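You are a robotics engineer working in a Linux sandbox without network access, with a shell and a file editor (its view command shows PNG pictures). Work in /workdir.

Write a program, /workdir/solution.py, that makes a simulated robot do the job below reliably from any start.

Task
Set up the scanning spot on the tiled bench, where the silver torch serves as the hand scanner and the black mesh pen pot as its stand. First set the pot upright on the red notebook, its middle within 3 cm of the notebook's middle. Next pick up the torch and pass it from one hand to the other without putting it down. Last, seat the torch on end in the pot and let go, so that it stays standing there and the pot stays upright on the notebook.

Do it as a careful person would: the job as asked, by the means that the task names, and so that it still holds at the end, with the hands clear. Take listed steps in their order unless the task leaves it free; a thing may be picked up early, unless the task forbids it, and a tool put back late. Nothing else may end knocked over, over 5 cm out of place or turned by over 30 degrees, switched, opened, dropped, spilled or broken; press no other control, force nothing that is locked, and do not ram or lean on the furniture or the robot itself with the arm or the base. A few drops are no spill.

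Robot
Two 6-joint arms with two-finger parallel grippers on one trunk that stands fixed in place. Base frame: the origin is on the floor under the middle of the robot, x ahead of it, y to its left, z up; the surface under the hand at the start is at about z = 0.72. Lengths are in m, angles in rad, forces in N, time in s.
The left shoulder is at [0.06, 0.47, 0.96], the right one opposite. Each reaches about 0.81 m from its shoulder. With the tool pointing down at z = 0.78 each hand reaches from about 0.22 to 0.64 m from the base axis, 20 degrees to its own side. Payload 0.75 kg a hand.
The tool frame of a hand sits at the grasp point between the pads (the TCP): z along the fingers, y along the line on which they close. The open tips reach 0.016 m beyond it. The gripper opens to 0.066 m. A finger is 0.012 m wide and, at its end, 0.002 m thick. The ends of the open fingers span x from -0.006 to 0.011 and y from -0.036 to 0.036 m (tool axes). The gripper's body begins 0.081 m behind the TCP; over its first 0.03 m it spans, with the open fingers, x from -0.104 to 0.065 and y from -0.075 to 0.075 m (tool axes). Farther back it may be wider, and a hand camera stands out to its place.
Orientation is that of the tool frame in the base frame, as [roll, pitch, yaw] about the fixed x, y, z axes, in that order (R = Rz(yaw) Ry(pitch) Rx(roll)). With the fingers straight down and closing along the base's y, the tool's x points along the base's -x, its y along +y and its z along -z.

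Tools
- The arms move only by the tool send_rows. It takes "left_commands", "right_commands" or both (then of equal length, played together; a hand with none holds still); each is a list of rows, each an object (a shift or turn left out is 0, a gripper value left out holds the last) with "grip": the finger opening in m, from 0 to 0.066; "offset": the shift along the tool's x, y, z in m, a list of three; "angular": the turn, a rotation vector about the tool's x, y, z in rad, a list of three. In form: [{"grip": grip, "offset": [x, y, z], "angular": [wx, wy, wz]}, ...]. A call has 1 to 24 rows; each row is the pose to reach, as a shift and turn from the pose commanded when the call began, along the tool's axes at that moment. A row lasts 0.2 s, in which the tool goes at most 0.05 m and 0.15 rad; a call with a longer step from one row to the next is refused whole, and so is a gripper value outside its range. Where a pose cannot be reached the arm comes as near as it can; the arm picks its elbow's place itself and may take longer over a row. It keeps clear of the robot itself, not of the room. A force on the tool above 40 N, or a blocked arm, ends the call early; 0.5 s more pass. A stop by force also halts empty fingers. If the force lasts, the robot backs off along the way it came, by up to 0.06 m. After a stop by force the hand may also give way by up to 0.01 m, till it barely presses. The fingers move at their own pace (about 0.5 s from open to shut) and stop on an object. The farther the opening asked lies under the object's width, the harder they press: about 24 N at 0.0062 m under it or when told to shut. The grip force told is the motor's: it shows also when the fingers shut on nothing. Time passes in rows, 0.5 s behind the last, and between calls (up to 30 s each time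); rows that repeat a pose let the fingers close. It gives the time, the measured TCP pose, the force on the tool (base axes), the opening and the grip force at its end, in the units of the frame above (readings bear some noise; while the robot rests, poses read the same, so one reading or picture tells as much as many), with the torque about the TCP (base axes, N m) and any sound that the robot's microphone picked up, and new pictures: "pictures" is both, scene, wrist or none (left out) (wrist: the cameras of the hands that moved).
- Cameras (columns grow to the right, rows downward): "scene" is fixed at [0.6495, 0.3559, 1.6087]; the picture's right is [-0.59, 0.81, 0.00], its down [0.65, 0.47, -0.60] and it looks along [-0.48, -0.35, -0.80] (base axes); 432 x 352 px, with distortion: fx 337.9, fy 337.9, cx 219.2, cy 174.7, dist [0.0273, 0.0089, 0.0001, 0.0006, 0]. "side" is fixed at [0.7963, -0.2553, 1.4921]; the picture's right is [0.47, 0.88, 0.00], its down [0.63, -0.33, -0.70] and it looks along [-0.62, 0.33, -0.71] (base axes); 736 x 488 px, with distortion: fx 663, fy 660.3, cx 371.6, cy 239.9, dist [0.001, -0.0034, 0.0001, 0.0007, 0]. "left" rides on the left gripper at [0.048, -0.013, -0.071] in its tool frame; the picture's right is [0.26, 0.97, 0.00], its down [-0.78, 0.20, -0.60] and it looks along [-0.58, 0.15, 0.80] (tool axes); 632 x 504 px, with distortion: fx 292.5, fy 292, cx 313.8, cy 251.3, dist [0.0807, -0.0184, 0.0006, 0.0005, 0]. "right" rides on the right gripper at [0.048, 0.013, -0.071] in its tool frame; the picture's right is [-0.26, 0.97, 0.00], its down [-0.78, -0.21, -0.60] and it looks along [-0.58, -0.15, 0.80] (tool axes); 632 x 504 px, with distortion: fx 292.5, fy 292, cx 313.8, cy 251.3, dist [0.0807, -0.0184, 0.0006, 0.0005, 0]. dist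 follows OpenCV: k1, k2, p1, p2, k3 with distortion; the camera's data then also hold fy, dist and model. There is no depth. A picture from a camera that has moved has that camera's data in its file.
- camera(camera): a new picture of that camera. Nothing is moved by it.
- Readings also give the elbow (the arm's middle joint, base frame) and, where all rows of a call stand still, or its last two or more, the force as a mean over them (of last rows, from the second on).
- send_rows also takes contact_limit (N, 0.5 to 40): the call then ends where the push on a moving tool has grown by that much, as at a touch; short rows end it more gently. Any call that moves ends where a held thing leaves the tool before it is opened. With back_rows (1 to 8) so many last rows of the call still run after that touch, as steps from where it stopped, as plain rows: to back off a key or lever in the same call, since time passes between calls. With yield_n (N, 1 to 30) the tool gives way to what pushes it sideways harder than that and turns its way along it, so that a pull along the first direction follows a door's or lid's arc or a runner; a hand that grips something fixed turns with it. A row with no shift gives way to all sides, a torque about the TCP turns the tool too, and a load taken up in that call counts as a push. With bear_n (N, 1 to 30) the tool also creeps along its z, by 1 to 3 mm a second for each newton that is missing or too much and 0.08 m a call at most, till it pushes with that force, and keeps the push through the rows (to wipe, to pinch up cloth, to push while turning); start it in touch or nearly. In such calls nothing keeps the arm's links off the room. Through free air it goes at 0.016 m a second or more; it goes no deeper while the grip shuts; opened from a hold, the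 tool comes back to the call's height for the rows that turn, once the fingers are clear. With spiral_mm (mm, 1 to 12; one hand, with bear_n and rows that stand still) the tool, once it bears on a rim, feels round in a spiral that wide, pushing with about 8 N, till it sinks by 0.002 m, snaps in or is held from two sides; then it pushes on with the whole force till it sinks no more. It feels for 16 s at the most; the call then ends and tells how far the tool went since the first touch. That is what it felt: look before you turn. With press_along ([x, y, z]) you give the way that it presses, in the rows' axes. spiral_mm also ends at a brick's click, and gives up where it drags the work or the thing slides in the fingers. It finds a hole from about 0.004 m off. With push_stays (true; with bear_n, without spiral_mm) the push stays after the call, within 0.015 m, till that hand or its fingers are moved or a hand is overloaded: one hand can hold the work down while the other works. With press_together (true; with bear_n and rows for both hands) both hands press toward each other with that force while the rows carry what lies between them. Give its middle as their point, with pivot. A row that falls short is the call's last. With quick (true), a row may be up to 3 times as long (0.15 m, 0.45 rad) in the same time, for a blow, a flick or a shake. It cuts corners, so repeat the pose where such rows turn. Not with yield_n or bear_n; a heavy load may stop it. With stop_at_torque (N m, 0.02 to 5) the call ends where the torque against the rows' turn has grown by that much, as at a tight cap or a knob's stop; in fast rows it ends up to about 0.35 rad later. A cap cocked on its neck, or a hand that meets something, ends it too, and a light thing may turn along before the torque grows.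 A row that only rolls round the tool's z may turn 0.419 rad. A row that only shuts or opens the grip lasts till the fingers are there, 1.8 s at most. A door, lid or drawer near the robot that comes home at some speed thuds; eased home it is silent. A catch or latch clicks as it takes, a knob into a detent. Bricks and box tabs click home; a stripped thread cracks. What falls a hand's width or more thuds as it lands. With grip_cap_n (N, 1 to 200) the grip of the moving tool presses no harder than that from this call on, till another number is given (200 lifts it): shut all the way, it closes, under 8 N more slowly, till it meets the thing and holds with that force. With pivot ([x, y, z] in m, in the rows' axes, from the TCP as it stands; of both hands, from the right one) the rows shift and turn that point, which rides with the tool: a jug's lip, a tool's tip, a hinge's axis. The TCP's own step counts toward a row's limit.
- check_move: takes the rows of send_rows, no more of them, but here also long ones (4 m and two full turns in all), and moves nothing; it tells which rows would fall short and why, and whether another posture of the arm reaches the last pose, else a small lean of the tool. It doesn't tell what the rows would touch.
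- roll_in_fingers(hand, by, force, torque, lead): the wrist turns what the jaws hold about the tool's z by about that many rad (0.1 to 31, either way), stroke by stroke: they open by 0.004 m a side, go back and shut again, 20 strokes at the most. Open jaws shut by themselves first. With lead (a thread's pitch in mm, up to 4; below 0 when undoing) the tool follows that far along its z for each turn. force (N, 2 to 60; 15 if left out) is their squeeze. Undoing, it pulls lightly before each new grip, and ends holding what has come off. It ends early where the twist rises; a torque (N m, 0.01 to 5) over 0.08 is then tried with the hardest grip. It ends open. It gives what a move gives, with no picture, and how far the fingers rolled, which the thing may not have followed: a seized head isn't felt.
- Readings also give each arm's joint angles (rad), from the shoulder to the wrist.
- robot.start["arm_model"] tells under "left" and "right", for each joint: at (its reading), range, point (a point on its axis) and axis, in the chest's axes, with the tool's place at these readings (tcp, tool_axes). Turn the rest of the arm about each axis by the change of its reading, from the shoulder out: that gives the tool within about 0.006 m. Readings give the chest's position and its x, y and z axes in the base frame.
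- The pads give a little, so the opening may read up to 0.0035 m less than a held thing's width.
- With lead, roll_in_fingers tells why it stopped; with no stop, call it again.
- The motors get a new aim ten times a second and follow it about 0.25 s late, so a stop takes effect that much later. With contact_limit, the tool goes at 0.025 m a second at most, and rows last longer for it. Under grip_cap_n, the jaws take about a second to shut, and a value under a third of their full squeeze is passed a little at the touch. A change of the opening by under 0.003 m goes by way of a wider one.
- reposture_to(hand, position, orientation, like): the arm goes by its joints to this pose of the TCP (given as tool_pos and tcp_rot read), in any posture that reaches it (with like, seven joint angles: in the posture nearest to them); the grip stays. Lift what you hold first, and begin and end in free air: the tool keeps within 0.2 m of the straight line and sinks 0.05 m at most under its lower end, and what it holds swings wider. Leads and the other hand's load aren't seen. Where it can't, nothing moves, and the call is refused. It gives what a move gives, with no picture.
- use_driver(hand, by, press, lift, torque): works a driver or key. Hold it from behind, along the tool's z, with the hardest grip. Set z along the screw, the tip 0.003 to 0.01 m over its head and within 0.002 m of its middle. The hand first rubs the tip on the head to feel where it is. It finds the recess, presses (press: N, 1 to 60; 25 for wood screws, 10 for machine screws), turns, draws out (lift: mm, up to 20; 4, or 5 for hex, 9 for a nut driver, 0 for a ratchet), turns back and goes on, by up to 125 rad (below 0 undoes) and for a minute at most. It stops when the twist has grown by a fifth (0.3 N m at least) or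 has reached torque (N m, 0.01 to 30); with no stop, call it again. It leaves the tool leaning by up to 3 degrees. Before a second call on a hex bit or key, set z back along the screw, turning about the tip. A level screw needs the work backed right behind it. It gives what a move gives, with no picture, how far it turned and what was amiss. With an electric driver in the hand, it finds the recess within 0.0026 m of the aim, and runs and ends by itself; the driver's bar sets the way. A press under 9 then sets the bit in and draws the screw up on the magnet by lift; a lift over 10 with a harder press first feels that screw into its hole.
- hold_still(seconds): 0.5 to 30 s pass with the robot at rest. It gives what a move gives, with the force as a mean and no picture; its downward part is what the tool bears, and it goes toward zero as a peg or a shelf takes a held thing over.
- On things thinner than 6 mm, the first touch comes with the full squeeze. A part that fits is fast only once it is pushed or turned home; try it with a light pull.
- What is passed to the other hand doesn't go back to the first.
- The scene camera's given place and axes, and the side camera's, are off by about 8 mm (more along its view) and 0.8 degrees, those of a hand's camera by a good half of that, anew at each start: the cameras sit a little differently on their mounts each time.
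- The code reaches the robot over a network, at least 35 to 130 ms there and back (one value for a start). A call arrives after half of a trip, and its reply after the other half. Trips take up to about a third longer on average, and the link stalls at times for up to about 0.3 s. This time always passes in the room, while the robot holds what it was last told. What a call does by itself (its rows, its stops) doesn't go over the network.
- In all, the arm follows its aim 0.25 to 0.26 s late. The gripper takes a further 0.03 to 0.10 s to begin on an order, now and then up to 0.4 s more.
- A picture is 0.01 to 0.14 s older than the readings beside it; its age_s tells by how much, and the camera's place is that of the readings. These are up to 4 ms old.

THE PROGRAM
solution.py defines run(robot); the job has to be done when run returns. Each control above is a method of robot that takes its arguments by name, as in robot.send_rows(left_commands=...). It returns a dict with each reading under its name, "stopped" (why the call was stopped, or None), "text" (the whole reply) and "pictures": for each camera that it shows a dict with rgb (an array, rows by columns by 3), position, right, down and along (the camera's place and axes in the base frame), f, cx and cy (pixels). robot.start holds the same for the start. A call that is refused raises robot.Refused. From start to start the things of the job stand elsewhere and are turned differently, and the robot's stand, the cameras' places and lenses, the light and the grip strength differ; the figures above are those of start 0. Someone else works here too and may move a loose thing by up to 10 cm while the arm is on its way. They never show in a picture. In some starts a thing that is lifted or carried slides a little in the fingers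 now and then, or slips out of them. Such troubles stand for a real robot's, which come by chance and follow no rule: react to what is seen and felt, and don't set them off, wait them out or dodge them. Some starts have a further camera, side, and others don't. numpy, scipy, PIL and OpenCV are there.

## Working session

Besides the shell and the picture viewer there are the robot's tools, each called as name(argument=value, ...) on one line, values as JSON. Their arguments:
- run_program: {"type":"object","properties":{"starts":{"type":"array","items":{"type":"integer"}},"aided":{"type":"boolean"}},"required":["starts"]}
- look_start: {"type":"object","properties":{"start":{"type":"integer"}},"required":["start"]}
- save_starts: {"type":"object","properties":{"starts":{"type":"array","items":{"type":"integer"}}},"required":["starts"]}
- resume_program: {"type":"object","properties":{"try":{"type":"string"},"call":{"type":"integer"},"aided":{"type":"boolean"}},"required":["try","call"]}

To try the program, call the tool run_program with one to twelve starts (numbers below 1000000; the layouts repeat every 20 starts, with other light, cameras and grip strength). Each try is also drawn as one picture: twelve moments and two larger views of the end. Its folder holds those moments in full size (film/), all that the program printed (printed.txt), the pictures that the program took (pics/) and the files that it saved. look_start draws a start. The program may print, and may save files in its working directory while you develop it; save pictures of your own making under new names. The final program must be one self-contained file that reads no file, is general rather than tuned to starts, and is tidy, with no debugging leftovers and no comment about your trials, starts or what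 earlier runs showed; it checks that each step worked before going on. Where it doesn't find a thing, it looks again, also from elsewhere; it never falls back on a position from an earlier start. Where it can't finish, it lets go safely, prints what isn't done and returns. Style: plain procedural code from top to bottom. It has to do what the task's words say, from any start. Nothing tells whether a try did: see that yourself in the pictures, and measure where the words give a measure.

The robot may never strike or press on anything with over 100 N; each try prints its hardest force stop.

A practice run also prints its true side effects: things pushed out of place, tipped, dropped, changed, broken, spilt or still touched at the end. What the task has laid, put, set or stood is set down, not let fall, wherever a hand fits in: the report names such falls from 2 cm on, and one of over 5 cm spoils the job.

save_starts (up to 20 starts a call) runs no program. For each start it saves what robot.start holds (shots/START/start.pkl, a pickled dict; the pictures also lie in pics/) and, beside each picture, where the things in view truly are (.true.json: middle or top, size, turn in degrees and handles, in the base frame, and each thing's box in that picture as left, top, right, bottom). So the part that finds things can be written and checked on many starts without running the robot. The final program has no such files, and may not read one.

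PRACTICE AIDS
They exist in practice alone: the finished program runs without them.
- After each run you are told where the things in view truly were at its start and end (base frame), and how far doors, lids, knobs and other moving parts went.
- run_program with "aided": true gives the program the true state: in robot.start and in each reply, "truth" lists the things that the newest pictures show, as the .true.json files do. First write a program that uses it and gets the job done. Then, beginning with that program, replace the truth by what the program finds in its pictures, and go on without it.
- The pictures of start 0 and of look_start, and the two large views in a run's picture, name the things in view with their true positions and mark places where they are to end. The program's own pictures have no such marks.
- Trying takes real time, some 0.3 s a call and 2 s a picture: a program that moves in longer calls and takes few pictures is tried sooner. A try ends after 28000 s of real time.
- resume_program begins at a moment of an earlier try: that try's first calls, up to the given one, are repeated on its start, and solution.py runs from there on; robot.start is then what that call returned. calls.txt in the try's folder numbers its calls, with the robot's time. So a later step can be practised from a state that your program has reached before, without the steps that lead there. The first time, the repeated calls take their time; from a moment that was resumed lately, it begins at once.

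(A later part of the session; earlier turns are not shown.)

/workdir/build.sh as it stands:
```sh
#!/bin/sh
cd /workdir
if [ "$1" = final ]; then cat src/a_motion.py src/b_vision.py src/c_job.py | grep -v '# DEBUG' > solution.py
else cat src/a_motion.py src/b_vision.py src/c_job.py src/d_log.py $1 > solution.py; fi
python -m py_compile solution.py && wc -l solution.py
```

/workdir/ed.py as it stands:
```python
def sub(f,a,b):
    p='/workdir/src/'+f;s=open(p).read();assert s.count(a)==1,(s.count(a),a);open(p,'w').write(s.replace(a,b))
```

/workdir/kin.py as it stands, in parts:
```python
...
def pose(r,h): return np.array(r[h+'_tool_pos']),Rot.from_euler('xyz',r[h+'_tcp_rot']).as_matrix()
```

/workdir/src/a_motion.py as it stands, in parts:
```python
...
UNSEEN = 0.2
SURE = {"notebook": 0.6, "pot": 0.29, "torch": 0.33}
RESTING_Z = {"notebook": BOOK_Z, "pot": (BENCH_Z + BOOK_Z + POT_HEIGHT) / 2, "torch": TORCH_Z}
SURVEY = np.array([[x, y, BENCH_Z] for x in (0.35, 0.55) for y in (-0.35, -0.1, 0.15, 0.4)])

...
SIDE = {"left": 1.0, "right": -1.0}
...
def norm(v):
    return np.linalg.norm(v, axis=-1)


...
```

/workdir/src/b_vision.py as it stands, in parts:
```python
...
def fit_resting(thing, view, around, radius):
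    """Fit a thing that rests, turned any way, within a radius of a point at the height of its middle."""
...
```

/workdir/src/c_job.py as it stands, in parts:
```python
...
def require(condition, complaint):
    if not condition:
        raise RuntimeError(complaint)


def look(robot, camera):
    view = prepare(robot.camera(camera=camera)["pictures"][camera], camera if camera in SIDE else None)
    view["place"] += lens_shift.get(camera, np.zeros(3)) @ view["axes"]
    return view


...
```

```bash
cd /workdir && cat src/b_vision.py
```

```text
# ---------------------------------------------------------------- seeing
# A thing's pose is six numbers: its middle, then its axis (pot: up; torch: tail to head;
# notebook: along its long side). Poses are found by laying the known outline over the picture.

def prepare(picture, hand=None):
    """An undistorted picture with its camera and a mask of what the open fingers leave visible."""
    matrix = np.array([[picture["f"], 0, picture["cx"]], [0, picture.get("fy", picture["f"]), picture["cy"]], [0, 0, 1]])
    size = picture["rgb"].shape[1::-1]
    maps = cv2.initUndistortRectifyMap(matrix, np.array(picture.get("dist", np.zeros(5)), float), None, matrix, size, cv2.CV_32F)
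    visible = cv2.remap(np.ones(size[::-1], np.uint8), *maps, cv2.INTER_NEAREST)
    if hand:
        for finger in FINGERS_IN_VIEW:
            cv2.fillPoly(visible, [np.int32(finger * [SIDE[hand], 1] * picture["f"] + matrix[:2, 2])], 0)
    return {"rgb": cv2.remap(picture["rgb"], *maps, cv2.INTER_LINEAR, borderMode=cv2.BORDER_REPLICATE).astype(np.float32),
            "visible": np.pad(visible[2:-2, 2:-2], 2) > 0, "matrix": matrix, "place": np.array(picture["position"]),
            "axes": np.array([picture["right"], picture["down"], picture["along"]])}


def pixel_index(view, points):
    """Flat pixel numbers of points given in the camera's frame; those outside fall on the border."""
    rows, columns = view["visible"].shape
    depth = np.maximum(points[..., 2], 1e-4)
    (fx, _, cx), (_, fy, cy) = view["matrix"][:2].tolist()
    return (np.clip(fy * points[..., 1] / depth + cy + 0.5, 0, rows - 1).astype(int) * columns
            + np.clip(fx * points[..., 0] / depth + cx + 0.5, 0, columns - 1).astype(int))


def silver_field(view, pixels_per_mm):
    """Nil where the picture looks like bare metal (grey, light, unevenly lit), down to minus one elsewhere."""
    rgb = cv2.GaussianBlur(view["rgb"], (0, 0), 1) + 10
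    grey = rgb.min(-1)
    white = np.median(rgb[grey >= np.percentile(grey, 85)], 0)
    rgb, grey = rgb / white, grey / white.min()
    neutral = np.clip((rgb.min(-1) / rgb.max(-1) - 0.68) / 0.14, 0, 1)
    patch = np.ones((2 * int(3 * pixels_per_mm) + 3,) * 2, np.uint8)
    light = np.clip((cv2.dilate(grey, patch) - 0.3) / 0.2, 0, 1) * np.clip((grey - 0.15) / 0.1, 0, 1)
    uneven = np.clip((cv2.dilate(grey, patch) / cv2.erode(grey, patch) - 1.06) / 0.14, 0, 1)
    return np.where(view["visible"], neutral * light * uneven - 1, -0.3).ravel()


def edge_fields(view, thing, slack, pixels_per_mm):
    """How near each pixel lies to an edge of each direction, lenient and strict, with a spare last layer."""
    rgb = view["rgb"]
    if thing == "pot":
        mesh_wire = 2 * int(1.2 * pixels_per_mm) + 1
        rgb = cv2.morphologyEx(rgb, cv2.MORPH_CLOSE, cv2.getStructuringElement(cv2.MORPH_ELLIPSE, (mesh_wire,) * 2))
    red, green, blue = np.moveaxis(np.log(cv2.GaussianBlur(rgb, (0, 0), 0.9) + 15), -1, 0)
    layers = [red if thing == "pot" else (red + green + blue) / 3]
    if thing == "torch":
        layers += [cv2.GaussianBlur(c, (0, 0), 0.8) for c in (1.2 * (red - green), 0.8 * (blue - green))]
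    gx, gy = (np.array([cv2.Sobel(c, cv2.CV_32F, *order, scale=1 / 8) for c in layers]) for order in ((1, 0), (0, 1)))
    steep = np.sqrt((gx ** 2 + gy ** 2).sum(0))
    if thing == "torch":
        angle = np.arctan2(2 * (gx * gy).sum(0), (gx ** 2 - gy ** 2).sum(0)) / 2
    else:
        angle = np.arctan2(gy[0], gx[0])
    cos, sin = np.cos(angle), np.sin(angle)
    v, u = np.indices(steep.shape, np.float32)
    beside = {d: cv2.remap(steep, u + d * cos, v + d * sin, cv2.INTER_LINEAR) for d in (-3, -1, 1, 3)}
    sharp = np.maximum(steep - np.minimum(beside[-3], beside[3]), 0)
    faint = max(3 * np.percentile(steep, 30), 0.008 if thing == "torch" else 0.025)
    edge = (steep >= np.maximum(beside[-1], beside[1])) * view["visible"] * sharp ** 2 / (sharp ** 2 + faint ** 2)
    kernels = [cv2.getStructuringElement(shape, (3, 3)) for shape in (cv2.MORPH_CROSS, cv2.MORPH_RECT)]
    fields = np.zeros((2, DIRECTIONS + 1, edge.size), np.float32)
    for k, way in enumerate(np.arange(DIRECTIONS) * 2 * np.pi / DIRECTIONS):
        agree = cos * np.cos(way) + sin * np.sin(way)
        agree = np.abs(agree) if thing == "torch" else agree
        for level, reach in enumerate((slack, 2)):
            field = (edge * np.clip((agree - 0.87) / 0.1, 0, 1)).astype(np.float32)
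            for n in range(reach + 1):
                field = np.maximum(field, cv2.dilate(field, kernels[n % 2]) * (1 - 0.8 / reach))
            field -= 0.6 * cv2.blur(field, (15 + 4 * reach,) * 2)
            fields[level, k] = np.where(view["visible"], field, UNSEEN).ravel()
    return fields


def red_fields(view, slack):
    """How well each pixel suits the notebook's surroundings and its cover, blurred and sharp."""
    red, green, blue = np.moveaxis(cv2.GaussianBlur(view["rgb"], (0, 0), 0.8), -1, 0)
    cover = np.clip(((red - green - np.abs(green - blue)) / (red + 20) - 0.1) / 0.1, 0, 1) * view["visible"]
    other = (1 - cover) * np.clip((green - 35) / 25, 0, 1) * view["visible"]
    return np.array([[cv2.GaussianBlur(sign * (cover - other) + 2 * UNSEEN * (1 - cover - other), (0, 0), blur).ravel()
                      for sign in (-1, 1)] for blur in (slack, 1)])


def outline(thing, middle, axis, stride=1):
    """Outline points and their outward normals for a pot or torch posed in the camera's frame."""
    ahead = -(middle * axis).sum(-1, keepdims=True)
    facing = -middle - ahead * axis
    away = norm(facing)[:, None]
    frame = np.stack([facing / away, np.cross(axis, facing) / away, axis], 1)
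    along, radius, slope, side = FLANKS[thing][::stride].T
    cos = np.clip((radius + slope * (ahead - along)) / away, -1, 1)
    sin = side * np.sqrt(1 - cos ** 2)
    points = [np.stack(np.broadcast_arrays(radius * cos, radius * sin, along), -1)]
    normals = [np.stack(np.broadcast_arrays(cos, sin, -slope), -1)]
    along, radius, wire, angle = RINGS[thing][::stride].T
    cos, sin = np.cos(angle) * np.sign((along - ahead) * along), np.sin(angle)
    rise = ahead - along
    out = unit(np.stack([cos * np.abs(rise), sin * np.abs(rise), (radius - away * cos) * np.sign(rise)], -1))
    points.append(np.stack(np.broadcast_arrays(radius * cos, radius * sin, along), -1) + wire[:, None] * out)
    normals.append(np.sign(wire)[:, None] * out)
    return middle[:, None] + np.concatenate(points, 1) @ frame, np.concatenate(normals, 1) @ frame


def edge_match(view, field, points, normals):
    way = np.rint(np.arctan2(normals[..., 1], normals[..., 0]) * DIRECTIONS / (2 * np.pi)).astype(int) % DIRECTIONS
    return field[way, pixel_index(view, points)].mean(1)


def agreement(thing, view, field, poses, stride=1):
    """For each pose, how well the picture shows the thing there (about 0 to 1)."""
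    middle = np.float32((poses[:, :3] - view["place"]) @ view["axes"].T)
    axis = np.float32(unit(poses[:, 3:]) @ view["axes"].T)
    if thing == "notebook":
        across = unit(np.cross(axis, view["axes"][:, 2]))
        points = middle[:, None] + BOOK_PROBES[::stride, :2] @ np.stack([across, axis], 1)
        return field[np.int32(BOOK_PROBES[::stride, 2] > 0), pixel_index(view, points)].mean(1)
    points, normals = outline(thing, middle, axis, stride)
    shown = edge_match(view, field, points, normals)
    if thing == "torch":
        shown += field[-1, pixel_index(view, (points - 0.008 * normals)[:, ::2])].mean(1)
    return shown


def fit(thing, views, seeds, doubt, shiny):
    """The pose that suits the views best, and its score; doubt(poses) counts against unlikely ones."""
    fields = []
    for view in views:
        scale = min(0.001 * view["matrix"][0, 0] / np.median(norm(seeds[:, :3] - view["place"])), 3)
        slack = int(np.clip(6 * scale, 3, 10))
        fields.append(red_fields(view, slack) if thing == "notebook" else edge_fields(view, thing, slack, scale))
        if shiny:
            fields[-1][:, -1] = 0.4 * silver_field(view, scale) + 0.05

    def score(poses, level, stride=1):
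        shown = np.mean([agreement(thing, v, f[level], poses, stride) for v, f in zip(views, fields)], 0)
        return shown - 0.01 * doubt(poses) - np.square(norm(poses[:, 3:]) - 1)

    rough = np.concatenate([score(seeds[i:i + 4000], 0, 3) for i in range(0, len(seeds), 4000)])
    seeds = seeds[np.argsort(-rough)[:2000]]
    seeds = seeds[np.argsort(-score(seeds, 0))]
    found = []
    while len(seeds) and len(found) < 10:
        pose, _ = climb(lambda p: score(p, 0), seeds[0], [0.004] * 3 + [0.04] * 3, 5, 160)
        found.append(climb(lambda p: score(p, 1), pose, [0.002] * 3 + [0.02] * 3, 6, 160))
        seeds = seeds[norm((seeds - seeds[0]) * ([1] * 3 + [0.08] * 3)) > 0.013]
    found.sort(key=lambda f: -f[1])
    pose, _ = max((climb(lambda p: score(p, 1), pose, [0.0025] * 3 + [0.025] * 3, 14, 320) for pose, _ in found[:3]),
                  key=lambda f: f[1])
    pose[3:] = unit(pose[3:])
    return pose, (score(pose[None], 1) + 0.01 * doubt(pose[None]))[0]


def fit_near(thing, views, guess, shift, tilt, shiny=False):
    """Fit a thing that is expected within about shift (m) and tilt (rad) of a guessed pose."""
    spread = np.r_[np.broadcast_to(shift, 3), np.broadcast_to(tilt, 3)]
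    seeds = guess + spread * RNG.normal(size=(40000, 6))
    seeds[:, 3:] = unit(seeds[:, 3:])
    return fit(thing, views, seeds, lambda poses: np.square((poses - guess) / spread).sum(1), shiny)


def fit_resting(thing, view, around, radius):
    """Fit a thing that rests, turned any way, within a radius of a point at the height of its middle."""
    step, headings = {"pot": (0.004, 1), "notebook": (0.008, 35), "torch": (0.007, 48)}[thing]
    steps = np.arange(-radius, radius, step)
    spots = around + grid(steps, steps, [-0.012, 0, 0.012] if thing == "pot" else [0])
    shown = view["visible"].ravel()[pixel_index(view, (spots - view["place"]) @ view["axes"].T)]
    spots = spots[(norm(spots - around) < np.where(shown, radius, 0.03))]
    axes = [UP] if thing == "pot" else about("z", np.arange(headings) * 2 * np.pi / headings)[..., 0]
    seeds = np.c_[np.repeat(spots, headings, 0), np.tile(axes, (len(spots), 1))]

    def doubt(poses):
        tilt = norm(poses[:, 3:5]) if thing == "pot" else poses[:, 5] - (TORCH_SLOPE if thing == "torch" else 0)
        return np.square((poses[:, 2] - around[2]) / 0.012) + np.square(tilt / 0.06)

    return fit(thing, [view], seeds, doubt, shiny=thing == "torch")


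def fit_lens(picture, hand):
    """How far a hand's camera sits off its given place, in its own axes, judged by the open fingers."""
    view, (pos, rot) = prepare(picture), tool(hand)
    sides = np.diff(FINGER_CORNERS, axis=0)
    points = np.vstack([FINGER_CORNERS[:-1] + share * sides for share in np.linspace(0.15, 0.85, 8)])
    points = (pos + np.vstack([points, points * [1, -1, 1]]) @ rot.T - view["place"]) @ view["axes"].T
    sides = np.vstack([sides] * 8 + [sides * [-1, 1, -1]] * 8) @ rot.T @ view["axes"].T
    field = edge_fields(dict(view, rgb=view["rgb"] + 60), "fingers", 8, 1).mean(0)

    def score(mounts):
        roll = about("z", mounts[:, 3])
        seen = (points - mounts[:, None, :3]) @ roll
        return edge_match(view, field, seen, np.cross(sides @ roll, seen))

    across = np.arange(-0.012, 0.0121, 0.001)
    mounts = grid(across, across, 2 * across, [0])
    return climb(score, mounts[score(mounts).argmax()], [0.001, 0.001, 0.002, 0.01])[0][:3]
```

```bash
cd /workdir && head -c 29000 src/c_job.py
```

```text
# ---------------------------------------------------------------- looking about

def require(condition, complaint):
    if not condition:
        raise RuntimeError(complaint)


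def look(robot, camera):
    view = prepare(robot.camera(camera=camera)["pictures"][camera], camera if camera in SIDE else None)
    view["place"] += lens_shift.get(camera, np.zeros(3)) @ view["axes"]
    return view


def pot_post(height=POT_HEIGHT):
    return [(places["pot"], POT_RADIUS, BOOK_Z + height)] if "pot" in places else []


def parked(hand):
    return np.abs(joints(hand) - rest_posture(hand)).max() < 0.15


def park(robot, hand):
    if not parked(hand):
        travel(robot, hand, rest_posture(hand), pot_post(TORCH_LENGTH))


def look_at(robot, hand, target, distance, steep, turn=0):
    """A view of a point from a posture that leaves the other arm room to rise."""
    posts, other = pot_post(TORCH_LENGTH), joints(OTHER[hand])
    goal = view_posture(hand, target, distance, steep, turn, posts, [other, other - [0, 0.2, 0, 0, 0, 0]])
    travel(robot, hand, goal, posts)
    return look(robot, hand)


def find(robot, thing):
    """Find a resting thing with a hand's camera: where the fixed cameras suggest, else all over the bench."""
    middle = at_height(SURVEY.mean(0), RESTING_Z[thing])
    hint, _ = max((fit_resting(thing, look(robot, camera), middle, 0.6)
                   for camera in robot.start["pictures"] if camera not in SIDE), key=lambda found: found[1])
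    for spot in [hint[:3], *SURVEY[np.argsort(norm(SURVEY - hint[:3]))]]:
        spot = at_height(spot, RESTING_Z[thing])
        hand = "left" if spot[1] > 0 else "right"
        park(robot, OTHER[hand])
        pose, score = fit_resting(thing, look_at(robot, hand, spot, 0.35, 1.15), spot, 0.22)
        if score > SURE[thing]:
            return pose
    raise RuntimeError(f"the {thing} is not to be seen")


def pot_offset(robot, eye):
    """How far the pot's foot is from the notebook's middle; None where they cannot both be seen."""
    foot = places["pot"]
    for turn in (0, 0.5, -0.5):
        view = look_at(robot, eye, foot, 0.39, 0.95, turn)
        book, book_score = fit_resting("notebook", view, foot, 0.16)
        pot, pot_score = fit_near("pot", [view], np.r_[foot + POT_HEIGHT / 2 * UP, UP], [0.03, 0.03, 0.012], 0.15)
        if book_score > SURE["notebook"] and pot_score > SURE["pot"]:
            rays = np.array([pot[:3] - POT_HEIGHT / 2 * pot[3:], book[:3]]) - view["place"]
            return (rays[0] / rays[0, 2] - rays[1] / rays[1, 2]) * (BOOK_Z - view["place"][2])
    return None


def look_by_pot(robot, eye):
    """A view whose camera is set right by the upright pot in it, and where the pot seemed to stand."""
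    view, middle = look(robot, eye), places["pot"] + POT_HEIGHT / 2 * UP
    pot, score = fit_resting("pot", view, middle, 0.13)
    require(score > SURE["pot"] and norm(pot[:3] - middle) < 0.06, "the pot is not to be seen where it was set")
    level = turn_onto(pot[3:], UP)
    view.update(place=middle + level @ (view["place"] - pot[:3]), axes=view["axes"] @ level.T)
    return view, at_height(pot[:3], BOOK_Z)


# ---------------------------------------------------------------- gripping

def holds(hand, thing):
    least, most = HELD_WIDTH[thing]
    return least < readings[hand + "_grip_width"] < most and readings[hand + "_gripper_force"] > 2


def in_hand(hand, pose):
    pos, rot = tool(hand)
    return np.r_[(pose[:3] - pos) @ rot, pose[3:] @ rot]


def in_room(hand, held):
    pos, rot = tool(hand)
    return np.r_[pos + rot @ held[:3], rot @ held[3:]]


def torch_balls(pose):
    return np.c_[pose[:3] + TORCH_BALLS[:, :1] * pose[3:], TORCH_BALLS[:, 1]]


def line_up(robot, hand, thing, pose, grasp):
    """Bring the open fingers up to a resting thing by their own camera; gives its pose as last seen."""
    pos, rot = grasp(pose)
    travel(robot, hand, inverse(hand, pos - 0.08 * rot[:, 2] + 0.04 * UP, rot, inverse(hand, pos, rot)[0])[0], pot_post())
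    for back in (0.085, 0.065, 0.065, 0.065):
        settle(robot, hand, pos - back * rot[:, 2], rot, within=0.006)
        seen, score = fit_resting(thing, look(robot, hand), at_height(pose[:3], RESTING_Z[thing]), 0.12)
        change = norm(seen[:3] - pose[:3])
        require(score > SURE[thing] and change < 0.045 and seen[3:] @ pose[3:] > 0.95, f"the {thing} is not where it was")
        pose = seen
        pos, rot = grasp(pose)
        if back < 0.08 and change < 0.012:
            break
    return pose


def touch_down(robot, hand):
    """Lower the tool gently until it, or what it holds, bears on something."""
    for _ in range(7):
        pos, rot = tool(hand)
        if send(robot, hand, [{}] * 8, bear_n=3, press_along=list(-UP @ rot)) or pos[2] - tool(hand)[0][2] < 0.003:
            break


def grip(robot, hand, thing):
    set_grip(robot, hand, 0)
    if not holds(hand, thing):
        set_grip(robot, hand, OPEN)
        raise RuntimeError(f"the {hand} hand has missed the {thing}")


def withdraw(robot, hand):
    """Draw an empty hand back along its fingers and open it."""
    pos, rot = tool(hand)
    slide(robot, hand, pos - 0.075 * rot[:, 2] + 0.01 * UP)
    if readings[hand + "_grip_width"] < OPEN - 0.005:
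        set_grip(robot, hand, OPEN)


# ---------------------------------------------------------------- the pot

def pinch(hand, pot, side, lean, yaw):
    """Tool poses that pinch the wall of an upright pot from above."""
    rot = about("z", bearing(hand, pot[:3]) + yaw) @ about("y", np.pi - lean)
    rim = pot[:3] + (POT_HEIGHT / 2 - 0.003) * pot[3:] + (POT_RADIUS - 0.002) * side[..., None] * rot[..., 1]
    return rim - turned(rot, np.array([0.003, 0, -0.012])), rot


def plan_pinch(hand, ends):
    """The cost and the side, lean and yaw of the pinch that serves best at both ends of the pot's way."""
    choices = grid([1, -1], np.radians(np.arange(0, 46, 5)), np.radians(np.arange(-90, 91, 10)))
    cost = 8 * choices[:, 1] ** 2 + 0.2 * choices[:, 2] ** 2
    for pot in ends:
        q, strain = inverse(hand, *pinch(hand, pot, *choices.T))
        cost = cost + strain + crowding(room(arm_balls(hand, q), BENCH_Z + 0.04), 0.025)
    return cost.min(), hand, choices[cost.argmin()]


def carry_pot(robot, hand, pot, goal, choice):
    """Pinch the pot, carry it low to the notebook and put it right there under the other hand's camera."""
    pot = line_up(robot, hand, "pot", pot, lambda pose: pinch(hand, pose, *choice))
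    pos, rot = pinch(hand, pot, *choice)
    settle(robot, hand, pos + 0.05 * UP, rot, within=0.004)
    slide(robot, hand, pos + 0.005 * UP, rot, 0.01)
    settle(robot, hand, pos, rot, within=0.005)
    grip(robot, hand, "pot")
    settle(robot, hand, pos + 0.045 * UP, rot, 0.01, 0.008)
    pos, rot = pinch(hand, goal, *choice)
    foot = at_height(goal[:3] - pos, 0)
    for tries_left in (2, 1, 0):
        require(holds(hand, "pot"), "the pot has slipped from the fingers")
        settle(robot, hand, pos + 0.03 * UP, rot, within=0.005)
        require(holds(hand, "pot"), "the pot has slipped from the fingers")
        slide(robot, hand, pos + 0.012 * UP, rot, 0.006)
        touch_down(robot, hand)
        places["pot"] = at_height(tool(hand)[0] + foot, BOOK_Z)
        offset = pot_offset(robot, OTHER[hand])
        if offset is None or norm(offset) < 0.014 or not tries_left:
            break
        if norm(offset) > 0.03:
            park(robot, OTHER[hand])
        pos = tool(hand)[0] - offset
        settle(robot, hand, tool(hand)[0] + 0.03 * UP, rot, within=0.012)
    set_grip(robot, hand, 0.05)
    slide(robot, hand, tool(hand)[0] + 0.06 * UP - 0.045 * rot[:, 2])
    set_grip(robot, hand, OPEN)


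def pot_is_set(robot, eye, within=0.02):
    park(robot, OTHER[eye])
    offset = pot_offset(robot, eye)
    return offset is not None and norm(offset) < within


def set_pot(robot):
    """Stand the pot on the middle of the notebook, unless it is there already."""
    goal = np.r_[at_height(find(robot, "notebook")[:3], BOOK_Z + POT_HEIGHT / 2), UP]
    pot = np.r_[at_height(find(robot, "pot")[:3], RESTING_Z["pot"]), UP]
    places["pot"] = at_height(pot[:3], BOOK_Z)
    places.setdefault("pot at first", places["pot"])
    cost, hand, choice = min(plan_pinch(hand, (pot, goal)) for hand in SIDE)
    if norm(pot - goal) < 0.06 and pot_is_set(robot, hand):
        return
    require(cost < 40, "the pot or the notebook is out of reach")
    park(robot, OTHER[hand])
    carry_pot(robot, hand, pot, goal, choice)
    require(pot_is_set(robot, OTHER[hand]), "the pot is not on the middle of the notebook")


# ---------------------------------------------------------------- the torch

def clasp(torch, along, flip, lean, roll):
    """Tool poses that take a lying torch from above, at a place along its axis."""
    rot = about("z", np.arctan2(torch[4], torch[3]) + flip) @ about("x", roll) @ about("y", np.pi - lean)
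    return torch[:3] + along[..., None] * torch[3:], rot


def plan_clasp(hand, torch, along):
    """The cost and the parameters of the best grasp near a place along the torch."""
    choices = grid(along + np.array([0, 0.006, -0.01, -0.02]) * np.sign(along), [0, np.pi],
                   np.radians(np.arange(-50, 51, 5)), np.radians(np.arange(-25, 26, 5)))
    q, cost = inverse(hand, *clasp(torch, *choices.T))
    balls, body = arm_balls(hand, q), torch_balls(torch)
    cost = cost + 100 * np.abs(choices[:, 0] - along) + 3 * choices[:, 2] ** 2 + 20 * choices[:, 3] ** 2
    cost = cost + 0.5 * (choices[:, 1] == 0) + crowding(room(balls, BENCH_Z, pot_post()), 0.02)
    cost = cost + crowding(gap_between((balls[0][:, :3], balls[1][:3]), (body[:, :3], body[:, 3])), 0.008)
    return cost.min(), hand, choices[cost.argmin()]


def pick_torch(robot, taker):
    """Pick up the torch, by its tail where the hand that it was passed to has lost it; gives hand and hold."""
    torch = find(robot, "torch")
    torch[2], torch[5] = TORCH_Z, TORCH_SLOPE
    places["torch"] = torch[:3]
    cost, hand, choice = plan_clasp(taker, torch, -0.045) if taker else (np.inf, None, None)
    if cost > 15:
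        cost, hand, choice = min(plan_clasp(hand, torch, 0.009) for hand in SIDE if hand != taker)
    require(cost < 60, "the torch is out of reach")
    park(robot, OTHER[hand])
    torch = line_up(robot, hand, "torch", torch, lambda pose: clasp(pose, *choice))
    pos, rot = clasp(torch, *choice)
    settle(robot, hand, pos - 0.04 * rot[:, 2], rot, within=0.005)
    slide(robot, hand, pos + 0.008 * UP, rot, 0.01)
    touch_down(robot, hand)
    slide(robot, hand, tool(hand)[0] + 0.012 * UP)  # The soft arm hardly rises by this; it unloads the fingertips.
    grip(robot, hand, "torch")
    held = in_hand(hand, torch) * [1, 0, 1, 1, 0, 1]
    slide(robot, hand, pos + 0.15 * UP - 0.04 * rot[:, 2])
    require(holds(hand, "torch"), "the torch has slipped from the fingers")
    return hand, held


def upright(held, heading):
    """Tool axes that hold the torch head down with the fingers pointing along a heading."""
    up = -unit(held[3:])
    left = unit(np.cross(up, [0, 0, 1]))
    return about("z", heading) @ np.array([np.cross(left, up), left, up])


def tail_hold(pitch):
    """The torch in a hand that has it by the tail, with the fingers pitched towards its head."""
    return np.outer([TAIL_GRIP, 1], [np.cos(pitch), 0, np.sin(pitch)]).ravel()


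def plan_seat(hand, held, like=None):
    """The cost and tool pose of standing the torch in the pot, and the posture for hovering above that."""
    rot = upright(held, bearing(hand, places["pot"]) + np.radians(np.arange(-60, 61, 2)))
    pos = places["pot"] + SEATED * UP - turned(rot, held[:3])
    q, cost = inverse(hand, pos, rot)
    above, strain = inverse(hand, pos + HOVER * UP, rot, q)
    cost = cost + strain + 0.3 * norm(q - above) ** 2 + crowding(room(arm_balls(hand, q), BENCH_Z + 0.06, pot_post()), 0.02)
    if like is not None:
        cost = cost + 20 * norm(rot[..., 2] - like[:, 2]) ** 2
    best = cost.argmin()
    return cost[best], pos[best], rot[best], above[best]


def peering(pos, rot, back):
    """A tool position drawn back from a hold on the tail, and lowered so that its camera sees more of the torch."""
    return pos + rot @ [0.8 * (back - 0.04), 0, -back]


def plan_pass(giver, held, taken):
    """Tool poses of the two hands on the upright torch, over the free bench beside the notebook."""
    taker = OTHER[giver]
    spot = places["pot"] + 0.17 * unit(places["pot at first"] - places["pot"])

    def poses(x):
        tilt = about("x", x[..., 3]) @ about("y", x[..., 4])
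        rots = tilt @ upright(held, x[..., 5]), tilt @ upright(taken, x[..., 6])
        return [(x[..., :3] - turned(rot, hold[:3]), rot) for rot, hold in zip(rots, (held, taken))]

    def score(x):
        cost = 40 * norm((x[:, :3] - spot)[:, :2]) ** 2 + 3 * x[:, 2] + 2 * norm(x[:, 3:5]) ** 2
        arms = []
        for hand, hold, (pos, rot) in zip((giver, taker), (held, taken), poses(x)):
            q, strain = inverse(hand, pos, rot)
            back, back_strain = inverse(hand, peering(pos, rot, 0.14) if hand == taker else pos - 0.08 * rot[..., 2], rot, q)
            gap = np.minimum(room(arm_balls(hand, q, torch_balls(hold)), BENCH_Z + 0.04, pot_post()),
                             room(arm_balls(hand, back), BENCH_Z + 0.06, pot_post()))
            cost = cost + strain + back_strain + crowding(gap, 0.07)
            arms.append(arm_balls(hand, q))
        return -cost - crowding(gap_between(*arms), 0.05)

    guesses = [np.r_[at_height(spot, BENCH_Z + 0.25), 0, 0, k * np.pi / 2, bearing(taker, spot)] for k in range(4)]
    plans = [climb(score, guess, [0.05, 0.05, 0.04, 0.3, 0.3, 0.6, 0.4], 14, 400) for guess in guesses]
    return poses(max(plans, key=lambda plan: plan[1])[0])


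def pass_torch(robot, giver, held):
    """Offer the torch head down and take it by the tail with the other hand; gives the new hold."""
    taker = OTHER[giver]
    taken = tail_hold(min(np.radians(np.arange(5, 46, 5)), key=lambda p: plan_seat(taker, tail_hold(p))[0] + 3 * (p - 0.4) ** 2))
    offer, (pos, rot) = plan_pass(giver, held, taken)
    park(robot, taker)
    travel(robot, giver, inverse(giver, *offer)[0], pot_post(), torch_balls(held))
    require(holds(giver, "torch"), "the torch has slipped from the fingers")
    settle(robot, giver, *offer, within=0.008)
    torch = in_room(giver, held)
    ready, _ = inverse(taker, peering(pos, rot, 0.15), rot, inverse(taker, pos, rot)[0])
    travel(robot, taker, ready, pot_post() + [(torch[:3], 0.03, torch[2] + 0.09)])
    for back, doubt, enough in ((0.14, 0.02, 0.37), (0.08, 0.008, UNSEEN), (0.045, 0.005, UNSEEN)):
        settle(robot, taker, peering(pos, rot, back), rot, within=0.005)
        require(holds(giver, "torch"), "the torch has slipped from the fingers")
        torch, score = fit_near("torch", [look(robot, taker)], torch, doubt, 7 * doubt)
        require(score > enough, "the torch is not to be seen in the hand that offers it")
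        rot = turn_onto(rot @ taken[3:], torch[3:]) @ rot
        pos = torch[:3] - rot @ taken[:3]
    settle(robot, taker, pos + 0.003 * rot[:, 2], rot, 0.012)
    require(norm(tool(taker)[0] - pos) < 0.012, "the other hand does not get to the torch")
    grip(robot, taker, "torch")
    set_grip(robot, giver, OPEN)
    withdraw(robot, giver)
    return taken


def seat_torch(robot, hand, held):
    """Lower the torch into the pot, watched by the other hand's camera, and let go once it stands."""
    eye, column = OTHER[hand], pot_post(HOVER + TORCH_LENGTH)
    _, pos, rot, above = plan_seat(hand, held)

    def watch(turn):
        target = places["pot"] + 0.07 * UP
        return view_posture(eye, target, 0.27, 0.9, RNG.normal(turn, 0.08), column, [joints(hand), above])

    travel(robot, eye, watch(-0.5 * SIDE[eye]), pot_post() + [(tool(hand)[0], 0.03, tool(hand)[0][2] + 0.04)])
    require(holds(hand, "torch"), "the torch has slipped from the fingers")
    travel(robot, hand, inverse(hand, pos + (HOVER + 0.03) * UP, rot, above)[0], pot_post(), torch_balls(held))
    require(holds(hand, "torch"), "the torch has slipped from the fingers")
    settle(robot, hand, pos + HOVER * UP, rot, within=0.005)
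    first, _ = look_by_pot(robot, eye)
    travel(robot, eye, watch(0.5 * SIDE[eye]), column)
    second, foot = look_by_pot(robot, eye)
    torch, score = fit_near("torch", [first, second], in_room(hand, held), 0.018, 0.12)
    require(holds(hand, "torch"), "the torch has slipped from the fingers")
    require(score > 0.28, "the torch is not to be seen over the pot")
    _, pos, rot, _ = plan_seat(hand, in_hand(hand, torch), rot)
    settle(robot, hand, pos + (POT_HEIGHT + 0.018) * UP, rot, 0.01)
    require(norm((tool(hand)[0] - pos)[:2]) < 0.009, "the torch does not get over the pot")
    require(norm(look_by_pot(robot, eye)[1] - foot) < 0.015, "the pot is not where it was")
    for height in (POT_HEIGHT - 0.025, 0.012):
        require(not slide(robot, hand, pos + height * UP, rot, 0.008), "the torch does not go into the pot")
    touch_down(robot, hand)
    require(tool(hand)[0][2] < pos[2] + 0.035, "the torch does not go into the pot")
    set_grip(robot, hand, OPEN)
    withdraw(robot, hand)
    park(robot, hand)


def torch_stands(robot, eye):
    """Whether the torch is seen to stand on end in the pot."""
    foot = places["pot"]
    park(robot, OTHER[eye])
    for turn in (0.5, 0, -0.5):
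        view = look_at(robot, eye, foot + 0.07 * UP, 0.29, 0.9, turn * SIDE[eye])
        pot, pot_score = fit_resting("pot", view, foot + POT_HEIGHT / 2 * UP, 0.1)
        standing = np.r_[pot[:3] + (SEATED - POT_HEIGHT / 2) * pot[3:], -pot[3:]]
        torch, score = fit_near("torch", [view], standing, 0.008, 0.12, shiny=True)
        if pot_score > SURE["pot"] and score > 0.24 and norm(torch[:3] - standing[:3]) < 0.025:
            return True
    return False


def lay_down(robot, hand, held):
    """Lay the held torch on a free place of the bench and let go."""
    rot = about("z", np.radians(np.arange(0, 360, 15))) @ about("y", np.pi / 2) @ upright(held, 0.0)
    spots = at_height(np.array([places["torch"], places["pot at first"]]), TORCH_Z)
    q, cost = inverse(hand, spots[:, None] - turned(rot, held[:3]), rot)
    q = q.reshape(-1, 6)[np.argmin(cost + crowding(room(arm_balls(hand, q), BENCH_Z, pot_post()), 0.02))]
    _, _, pos, rot = forward(hand, q)
    park(robot, OTHER[hand])
    travel(robot, hand, inverse(hand, pos + 0.12 * UP, rot, q)[0], pot_post(), torch_balls(held))
    slide(robot, hand, pos + 0.02 * UP, rot)
    touch_down(robot, hand)
    set_grip(robot, hand, OPEN)
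    withdraw(robot, hand)


# ---------------------------------------------------------------- the job

def stand_back(robot):
    """After a mishap, draw the empty hands back and lift a held torch clear of the pot."""
    for hand in sorted(SIDE, key=lambda hand: holds(hand, "torch")):
        pos, rot = tool(hand)
        if holds(hand, "torch"):
            settle(robot, hand, at_height(pos, max(pos[2], BOOK_Z + HOVER + SEATED + TAIL_GRIP)), rot, 0.01, 0.015)
        elif not parked(hand):
            withdraw(robot, hand)


def run(robot):
    readings.update(robot.start)
    places.clear()
    lens_shift.update({hand: fit_lens(robot.start["pictures"][hand], hand) for hand in SIDE})
    hand = held = taker = None
    undone, mishaps = STEPS, 0
    for _ in range(14):
        try:
            if hand and holds(hand, "torch") and mishaps >= 3:
                lay_down(robot, hand, held)
            if not (hand and holds(hand, "torch")):
                if taker and torch_stands(robot, OTHER[taker]):
                    undone = [] if pot_is_set(robot, OTHER[taker], 0.03) else STEPS[:1]
                    break
                undone = STEPS
                set_pot(robot)
                undone = STEPS[1:]
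                hand, held = pick_torch(robot, taker)
                mishaps = 0
            if hand != taker:
                held = pass_torch(robot, hand, held)
                hand = taker = OTHER[hand]
            undone = STEPS[2:]
            seat_torch(robot, hand, held)
        except (RuntimeError, robot.Refused) as mishap:
            print(f"Trying again: {mishap}.")
            mishaps += 1
            stand_back(robot)
    if hand and holds(hand, "torch"):
        lay_down(robot, hand, held)
    for hand in SIDE:
        park(robot, hand)
    print("Not done: " + "; ".join(undone) + "." if undone else "Done.")
```

```bash
cd /workdir && tail -c +29001 src/c_job.py; cat src/d_log.py; cat ed.py show.sh
```

```text
# ================================================================ development logging (not part of the final program)
import pickle,sys,inspect,traceback,time as _time
LOG=[];TR={}
def _where():
    return '>'.join(f'{f.function}' for f in reversed(inspect.stack(0)[2:]) if f.function in _STEPS)
_STEPS={'find','pot_offset','look_by_pot','line_up','touch_down','grip','withdraw','set_pot','pick_torch','pass_torch','seat_torch','torch_stands','park','travel','settle','lay_down','right_pot','carry_pot','look_at'}
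def _tr():
    return ' '.join(f"{n[0] if n!='pen pot' else 'p'}{np.round(np.array(t['centre'])*1000).astype(int)}t{t['tilt']}" for n,t in TR.items() if n in('pen pot','torch'))
class _Robot:
    def __init__(s,r): s.r=r;s.start=r.start;s.Refused=r.Refused;s.note(r.start)
    def note(s,r):
        for t in r.get('truth') or []: TR[t['name']]=t
    def camera(s,camera):
        r=s.r.camera(camera=camera);s.note(r);p=dict(r['pictures'][camera]);p['png']=cv2.imencode('.png',p.pop('rgb'))[1]
        LOG.append(dict(tag=_where(),cam=camera,pic=p,fits=[],readings={**{k:v for k,v in readings.items() if k not in('pictures','text','arm_model')},'truth':list(TR.values())}))
        return r
    def said(s,r,h,kind):
        s.note(r);print(f"{r['time']:6.1f} {_where():42s} {kind} {h[0]} {np.round(np.array(r[h+'_tool_pos'])*1000).astype(int)} g{r[h+'_grip_width']*1000:.1f} F{np.round(r[h+'_contact_force']).astype(int)} {_tr()}", 'STOP '+r['stopped'] if r['stopped'] else '')
        for l in r['text'].split('\n'):
            if l and not l.startswith(('left','right','chest','time','stops so far')) and not(r['stopped'] and r['stopped'][:30] in l): print('TEXT',l[:200])
        return r
    def send_rows(s,**k): return s.said(s.r.send_rows(**k),'left' if 'left_commands' in k else 'right','rows')
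    def reposture_to(s,**k): return s.said(s.r.reposture_to(**k),k['hand'],'repo')
_fit=fit
def fit(thing,views,*a,**k):
    p,sc=_fit(thing,views,*a,**k);t=TR.get({'pot':'pen pot'}.get(thing,thing))
    LOG[-1]['fits'].append((thing,p.copy(),sc,views[-1]['place'],views[-1]['axes']))
    print(f"   FIT #{len(LOG)-1} {LOG[-1]['cam']} {LOG[-1]['tag']} {thing} {sc:.2f} {np.round(p[:3]*1000).astype(int)} {p[3:].round(2)}",'err '+str(np.round((p[:3]-t['centre'])*1000).astype(int)) if t else '')
    return p,sc
def _tell(f):
    def g(*a,**k):
        r=f(*a,**k)
        if f.__name__=='plan_seat':
            if inspect.stack(0)[1].function!='<lambda>': print('   PLAN seat',round(r[0],2),r[3].round(2),'held',a[1].round(3))
        else: print('   PLAN',f.__name__,[np.round(x,3).tolist() if not isinstance(x,str) else x for x in r] if isinstance(r,tuple) else r)
        return r
    return g
fit_lens,plan_pinch,plan_clasp,plan_seat,pot_offset=map(_tell,(fit_lens,plan_pinch,plan_clasp,plan_seat,pot_offset))
_run=run
def run(robot):
    np.set_printoptions(suppress=True,linewidth=200,precision=3);keep=sys.stdout;sys.stdout=open('out.txt','w',buffering=1)
    try: _run(_Robot(robot))
    except Exception: print('CRASH',traceback.format_exc()[-600:].replace('\n',' | '))
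    finally:
        pickle.dump(LOG,open('log.pkl','wb'));sys.stdout=keep
        for l in open('out.txt'):
            if l[0] not in ' 0123456789r' or 'STOP' in l: print(l[:7]+l[l.index('STOP'):][:110].rstrip() if 'STOP' in l else l.rstrip()[:600 if 'CRASH' in l else 140])
def sub(f,a,b):
    p='/workdir/src/'+f;s=open(p).read();assert s.count(a)==1,(s.count(a),a);open(p,'w').write(s.replace(a,b))
#!/bin/sh
grep -v 'stops so far' /workdir/runs/$1/out.txt | sed 's/  */ /g; s/\[ /[/g; s/set_pot/SP/; s/pick_torch/PT/; s/pass_torch/PA/; s/seat_torch/ST/' | cut -c1-${2:-170}
```

```bash
cd /workdir && rm -rf src_bak_017 && cp -r src src_bak_017 && python - <<'E'
from ed import sub
sub('c_job.py','''    hint, _ = max((fit_resting(thing, look(robot, camera), middle, 0.6)
                   for camera in robot.start["pictures"] if camera not in SIDE), key=lambda found: found[1])
    for spot in [hint[:3], *SURVEY[np.argsort(norm(SURVEY - hint[:3]))]]:
''','''    fixed = [camera for camera in robot.start["pictures"] if camera not in SIDE]
    fits = [fit_resting(thing, look(robot, camera), middle, 0.6) for camera in fixed]
    hints = [pose[:3] for pose, _ in sorted(fits, key=lambda found: -found[1])]
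    for spot in [*hints, *SURVEY[np.argsort(norm(SURVEY - hints[0]))]]:
''')
sub('c_job.py','''    for back in (0.085, 0.065, 0.065, 0.065):
''','''    for back, leeway in [(0.085, 0.065)] + [(0.065, 0.045)] * 3:
''')
sub('c_job.py','''        require(score > SURE[thing] and change < 0.045 and seen[3:] @ pose[3:] > 0.95, f"the {thing} is not where it was")
''','''        require(score > SEEN_AGAIN and change < leeway and seen[3:] @ pose[3:] > 0.95, f"the {thing} is not where it was")
''')
sub('a_motion.py','''SURE = {"notebook": 0.6, "pot": 0.29, "torch": 0.33}
''','''SURE = {"notebook": 0.6, "pot": 0.29, "torch": 0.33}
SEEN_AGAIN = 0.28
''')
E
./build.sh; ls runs | tail -20
```

```text
991 solution.py
013_start57
014_start57
015_start60
015_start61
015_start62
015_start63
015_start64
015_start65
016_start67
016_start68
016_start69
016_start70
016_start71
016_start72
017_start73
017_start74
017_start75
017_start76
017_start77
017_start78
```

run_program(starts=[73,74,78,54,79,80], aided=true)

```text
start 73: the program ran to its end; ended at 170 s after 111 calls; force stops 0; side effects: none; picture: runs/018_start73/film.png
truly, at the start (base frame, m): pen pot middle [0.351, -0.161, 0.769], turned -127.0 degrees; notebook middle [0.467, -0.035, 0.726], turned 42.0 degrees; torch middle [0.583, 0.065, 0.742], turned 147.0 degrees; low wooden cupboard middle [0.237, -1.244, 0.95], turned -135.0 degrees
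truly, at the end (base frame, m): pen pot middle [0.472, -0.02, 0.782], turned -116.0 degrees; notebook middle [0.467, -0.035, 0.726], turned 42.0 degrees; torch middle [0.473, -0.017, 0.819], turned -86.0 degrees; low wooden cupboard middle [0.237, -1.244, 0.95], turned -135.0 degrees; striped cushion middle [0.582, -0.38, 0.75]
truly, parts that move: first lid wing of the open box turns from 90 (shut) to 0 (open) degrees: 6 at the start, 6 to 6 on the way, 6 at the end; first side wall of the open box turns from 90 (shut) to 0 (open) degrees: 90 at the start, 90 to 90 on the way, 90 at the end; first back ear of the open box turns from 90 (shut) to 0 (open) degrees: 90 at the start, 90 to 90 on the way, 90 at the end; lid of the open box turns from 90 (shut) to -10 (open) degrees: -8 at the start, -8 to -8 on the way, -8 at the end; rim fold of the open box turns from 90 (shut) to 0 (open) degrees: 90 at the start, 90 to 90 on the way, 90 at the end; tuck flap of the open box turns from 90 (shut) to 0 (open) degrees: 4 at the start, 4 to 4 on the way, 4 at the end; locking flap of the open box turns from 90 (shut) to 0 (open) degrees: 90 at the start, 90 to 90 on the way, 90 at the end; front wall of the open box turns from 90 (shut) to 0 (open) degrees: 90 at the start, 90 to 90 on the way, 90 at the end
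Done.

start 74: the program ran to its end; ended at 177 s after 119 calls; force stops 0; side effects: none; picture: runs/018_start74/film.png
truly, at the start (base frame, m): pen pot middle [0.327, -0.144, 0.769], turned -146.0 degrees; notebook middle [0.483, 0.097, 0.726], turned 116.0 degrees; torch middle [0.631, 0.243, 0.742], turned 101.0 degrees; low wooden cupboard middle [0.237, -1.173, 0.95], turned -135.0 degrees
truly, at the end (base frame, m): pen pot middle [0.464, 0.092, 0.782], turned -163.0 degrees; notebook middle [0.483, 0.097, 0.726], turned 116.0 degrees; torch middle [0.466, 0.092, 0.819], turned -45.0 degrees; low wooden cupboard middle [0.237, -1.173, 0.95], turned -135.0 degrees; striped cushion middle [0.582, -0.309, 0.75]
truly, parts that move: first lid wing of the open box turns from 90 (shut) to 0 (open) degrees: 6 at the start, 6 to 6 on the way, 6 at the end; first side wall of the open box turns from 90 (shut) to 0 (open) degrees: 90 at the start, 90 to 90 on the way, 90 at the end; first front ear of the open box turns from 90 (shut) to 0 (open) degrees: 90 at the start, 90 to 90 on the way, 90 at the end; first back ear of the open box turns from 90 (shut) to 0 (open) degrees: 90 at the start, 90 to 90 on the way, 90 at the end; rim fold of the open box turns from 90 (shut) to 0 (open) degrees: 90 at the start, 90 to 90 on the way, 90 at the end; lid of the open box turns from 90 (shut) to -10 (open) degrees: -8 at the start, -8 to -8 on the way, -8 at the end; front wall of the open box turns from 90 (shut) to 0 (open) degrees: 90 at the start, 90 to 90 on the way, 90 at the end; locking flap of the open box turns from 90 (shut) to 0 (open) degrees: 90 at the start, 90 to 90 on the way, 90 at the end
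Done.

start 78: the program ran to its end; ended at 276 s after 183 calls; force stops 0; side effects: none; picture: runs/018_start78/film.png
truly, at the start (base frame, m): pen pot middle [0.234, -0.31, 0.769], turned 126.0 degrees; notebook middle [0.417, -0.016, 0.726], turned -126.0 degrees; torch middle [0.545, 0.074, 0.742], turned 139.0 degrees; low wooden cupboard middle [0.272, -1.208, 0.95], turned -135.0 degrees; striped cushion middle [0.618, -0.344, 0.75]
truly, at the end (base frame, m): pen pot middle [0.418, -0.008, 0.782], turned 139.0 degrees; notebook middle [0.417, -0.015, 0.726], turned -126.0 degrees; torch middle [0.411, 0.002, 0.819], turned -70.0 degrees; low wooden cupboard middle [0.272, -1.208, 0.95], turned -135.0 degrees; striped cushion middle [0.618, -0.344, 0.75]
truly, parts that move: first lid wing of the open box turns from 90 (shut) to 0 (open) degrees: 6 at the start, 6 to 6 on the way, 6 at the end; first side wall of the open box turns from 90 (shut) to 0 (open) degrees: 90 at the start, 90 to 90 on the way, 90 at the end; first back ear of the open box turns from 90 (shut) to 0 (open) degrees: 90 at the start, 90 to 90 on the way, 90 at the end
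Trying again: the right hand has missed the pot.
 119.9 STOP stopped in row 10 (left hand): the held thing left the tool; the commanded pose is now the measured one
Trying again: the torch has slipped from the fingers.
Trying again: the torch is not where it was.
Done.

start 54: the program ran to its end; ended at 172 s after 110 calls; force stops 0; side effects: none; picture: runs/018_start54/film.png
truly, at the start (base frame, m): pen pot middle [0.327, -0.144, 0.769], turned -146.0 degrees; notebook middle [0.483, 0.097, 0.726], turned 116.0 degrees; torch middle [0.631, 0.243, 0.742], turned 101.0 degrees; low wooden cupboard middle [0.237, -1.173, 0.95], turned -135.0 degrees; striped cushion middle [0.582, -0.309, 0.75]
truly, at the end (base frame, m): pen pot middle [0.469, 0.105, 0.782], turned -129.0 degrees; notebook middle [0.483, 0.097, 0.726], turned 116.0 degrees; torch middle [0.47, 0.108, 0.819], turned -53.0 degrees; low wooden cupboard middle [0.237, -1.173, 0.95], turned -135.0 degrees; striped cushion middle [0.582, -0.309, 0.75]
truly, parts that move: first lid wing of the open box turns from 90 (shut) to 0 (open) degrees: 6 at the start, 6 to 6 on the way, 6 at the end; first side wall of the open box turns from 90 (shut) to 0 (open) degrees: 90 at the start, 90 to 90 on the way, 90 at the end; first front ear of the open box turns from 90 (shut) to 0 (open) degrees: 90 at the start, 90 to 90 on the way, 90 at the end; tuck flap of the open box turns from 90 (shut) to 0 (open) degrees: 4 at the start, 4 to 4 on the way, 4 at the end; first back ear of the open box turns from 90 (shut) to 0 (open) degrees: 90 at the start, 90 to 90 on the way, 90 at the end; lid of the open box turns from 90 (shut) to -10 (open) degrees: -8 at the start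, -8 to -8 on the way, -8 at the end; rim fold of the open box turns from 90 (shut) to 0 (open) degrees: 90 at the start, 90 to 90 on the way, 90 at the end; front wall of the open box turns from 90 (shut) to 0 (open) degrees: 90 at the start, 90 to 90 on the way, 90 at the end
Done.

start 79: the program ran to its end; ended at 158 s after 111 calls; force stops 0; side effects: none; picture: runs/018_start79/film.png
truly, at the start (base frame, m): pen pot middle [0.322, -0.168, 0.769], turned 48.0 degrees; notebook middle [0.4, -0.031, 0.726], turned 56.0 degrees; torch middle [0.523, 0.136, 0.742], turned -44.0 degrees; low wooden cupboard middle [0.202, -1.208, 0.95], turned -135.0 degrees; striped cushion middle [0.547, -0.344, 0.75]; marker pen middle [0.598, 0.202, 0.729], turned -45.0 degrees
truly, at the end (base frame, m): pen pot middle [0.393, -0.025, 0.782], turned 61.0 degrees; notebook middle [0.4, -0.031, 0.726], turned 56.0 degrees; torch middle [0.389, -0.021, 0.819], turned -142.0 degrees; low wooden cupboard middle [0.202, -1.208, 0.95], turned -135.0 degrees; striped cushion middle [0.547, -0.344, 0.75]; marker pen middle [0.598, 0.202, 0.729], turned -45.0 degrees
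truly, parts that move: first lid wing of the open box turns from 90 (shut) to 0 (open) degrees: 6 at the start, 6 to 6 on the way, 6 at the end; first side wall of the open box turns from 90 (shut) to 0 (open) degrees: 90 at the start, 90 to 90 on the way, 90 at the end; first front ear of the open box turns from 90 (shut) to 0 (open) degrees: 90 at the start, 90 to 90 on the way, 90 at the end; first back ear of the open box turns from 90 (shut) to 0 (open) degrees: 90 at the start, 90 to 90 on the way, 90 at the end; lid of the open box turns from 90 (shut) to -10 (open) degrees: -8 at the start, -8 to -8 on the way, -8 at the end; tuck flap of the open box turns from 90 (shut) to 0 (open) degrees: 4 at the start, 4 to 4 on the way, 4 at the end; rim fold of the open box turns from 90 (shut) to 0 (open) degrees: 90 at the start, 90 to 90 on the way, 90 at the end; locking flap of the open box turns from 90 (shut) to 0 (open) degrees: 90 at the start, 90 to 90 on the way, 90 at the end
Trying again: the pot is not where it was.
Done.

start 80: the program ran to its end; ended at 166 s after 103 calls; force stops 0; side effects: none; picture: runs/018_start80/film.png
truly, at the start (base frame, m): pen pot middle [0.287, -0.212, 0.769], turned -15.0 degrees; notebook middle [0.362, 0.087, 0.726], turned 0.0 degrees; torch middle [0.405, 0.297, 0.742], turned 46.0 degrees; low wooden cupboard middle [1.047, -0.862, 0.95], turned -90.0 degrees; marker pen middle [0.33, 0.429, 0.729], turned 0.0 degrees; striped cushion middle [0.68, -0.006, 0.75]
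truly, at the end (base frame, m): pen pot middle [0.37, 0.098, 0.782], turned -11.0 degrees; notebook middle [0.362, 0.087, 0.726], turned 0.0 degrees; torch middle [0.368, 0.103, 0.819], turned -71.0 degrees; low wooden cupboard middle [1.047, -0.862, 0.95], turned -90.0 degrees; marker pen middle [0.33, 0.429, 0.729], turned 0.0 degrees; first lid wing of the open box middle [0.373, 0.644, 0.819], turned to 6.0 degrees (shut 90.0, open 0.0); tuck flap of the open box middle [0.383, 0.73, 0.884], turned to 4.0 degrees (shut 90.0, open 0.0)
truly, parts that move: first lid wing of the open box turns from 90 (shut) to 0 (open) degrees: 6 at the start, 6 to 6 on the way, 6 at the end; tuck flap of the open box turns from 90 (shut) to 0 (open) degrees: 4 at the start, 4 to 4 on the way, 4 at the end; first side wall of the open box turns from 90 (shut) to 0 (open) degrees: 90 at the start, 90 to 90 on the way, 90 at the end; lid of the open box turns from 90 (shut) to -10 (open) degrees: -8 at the start, -8 to -8 on the way, -8 at the end; back wall of the open box turns from 90 (shut) to 0 (open) degrees: 90 at the start, 90 to 90 on the way, 90 at the end; rim fold of the open box turns from 90 (shut) to 0 (open) degrees: 90 at the start, 90 to 90 on the way, 90 at the end; locking flap of the open box turns from 90 (shut) to 0 (open) degrees: 90 at the start, 90 to 90 on the way, 90 at the end; front wall of the open box turns from 90 (shut) to 0 (open) degrees: 90 at the start, 90 to 90 on the way, 90 at the end
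Done.
```

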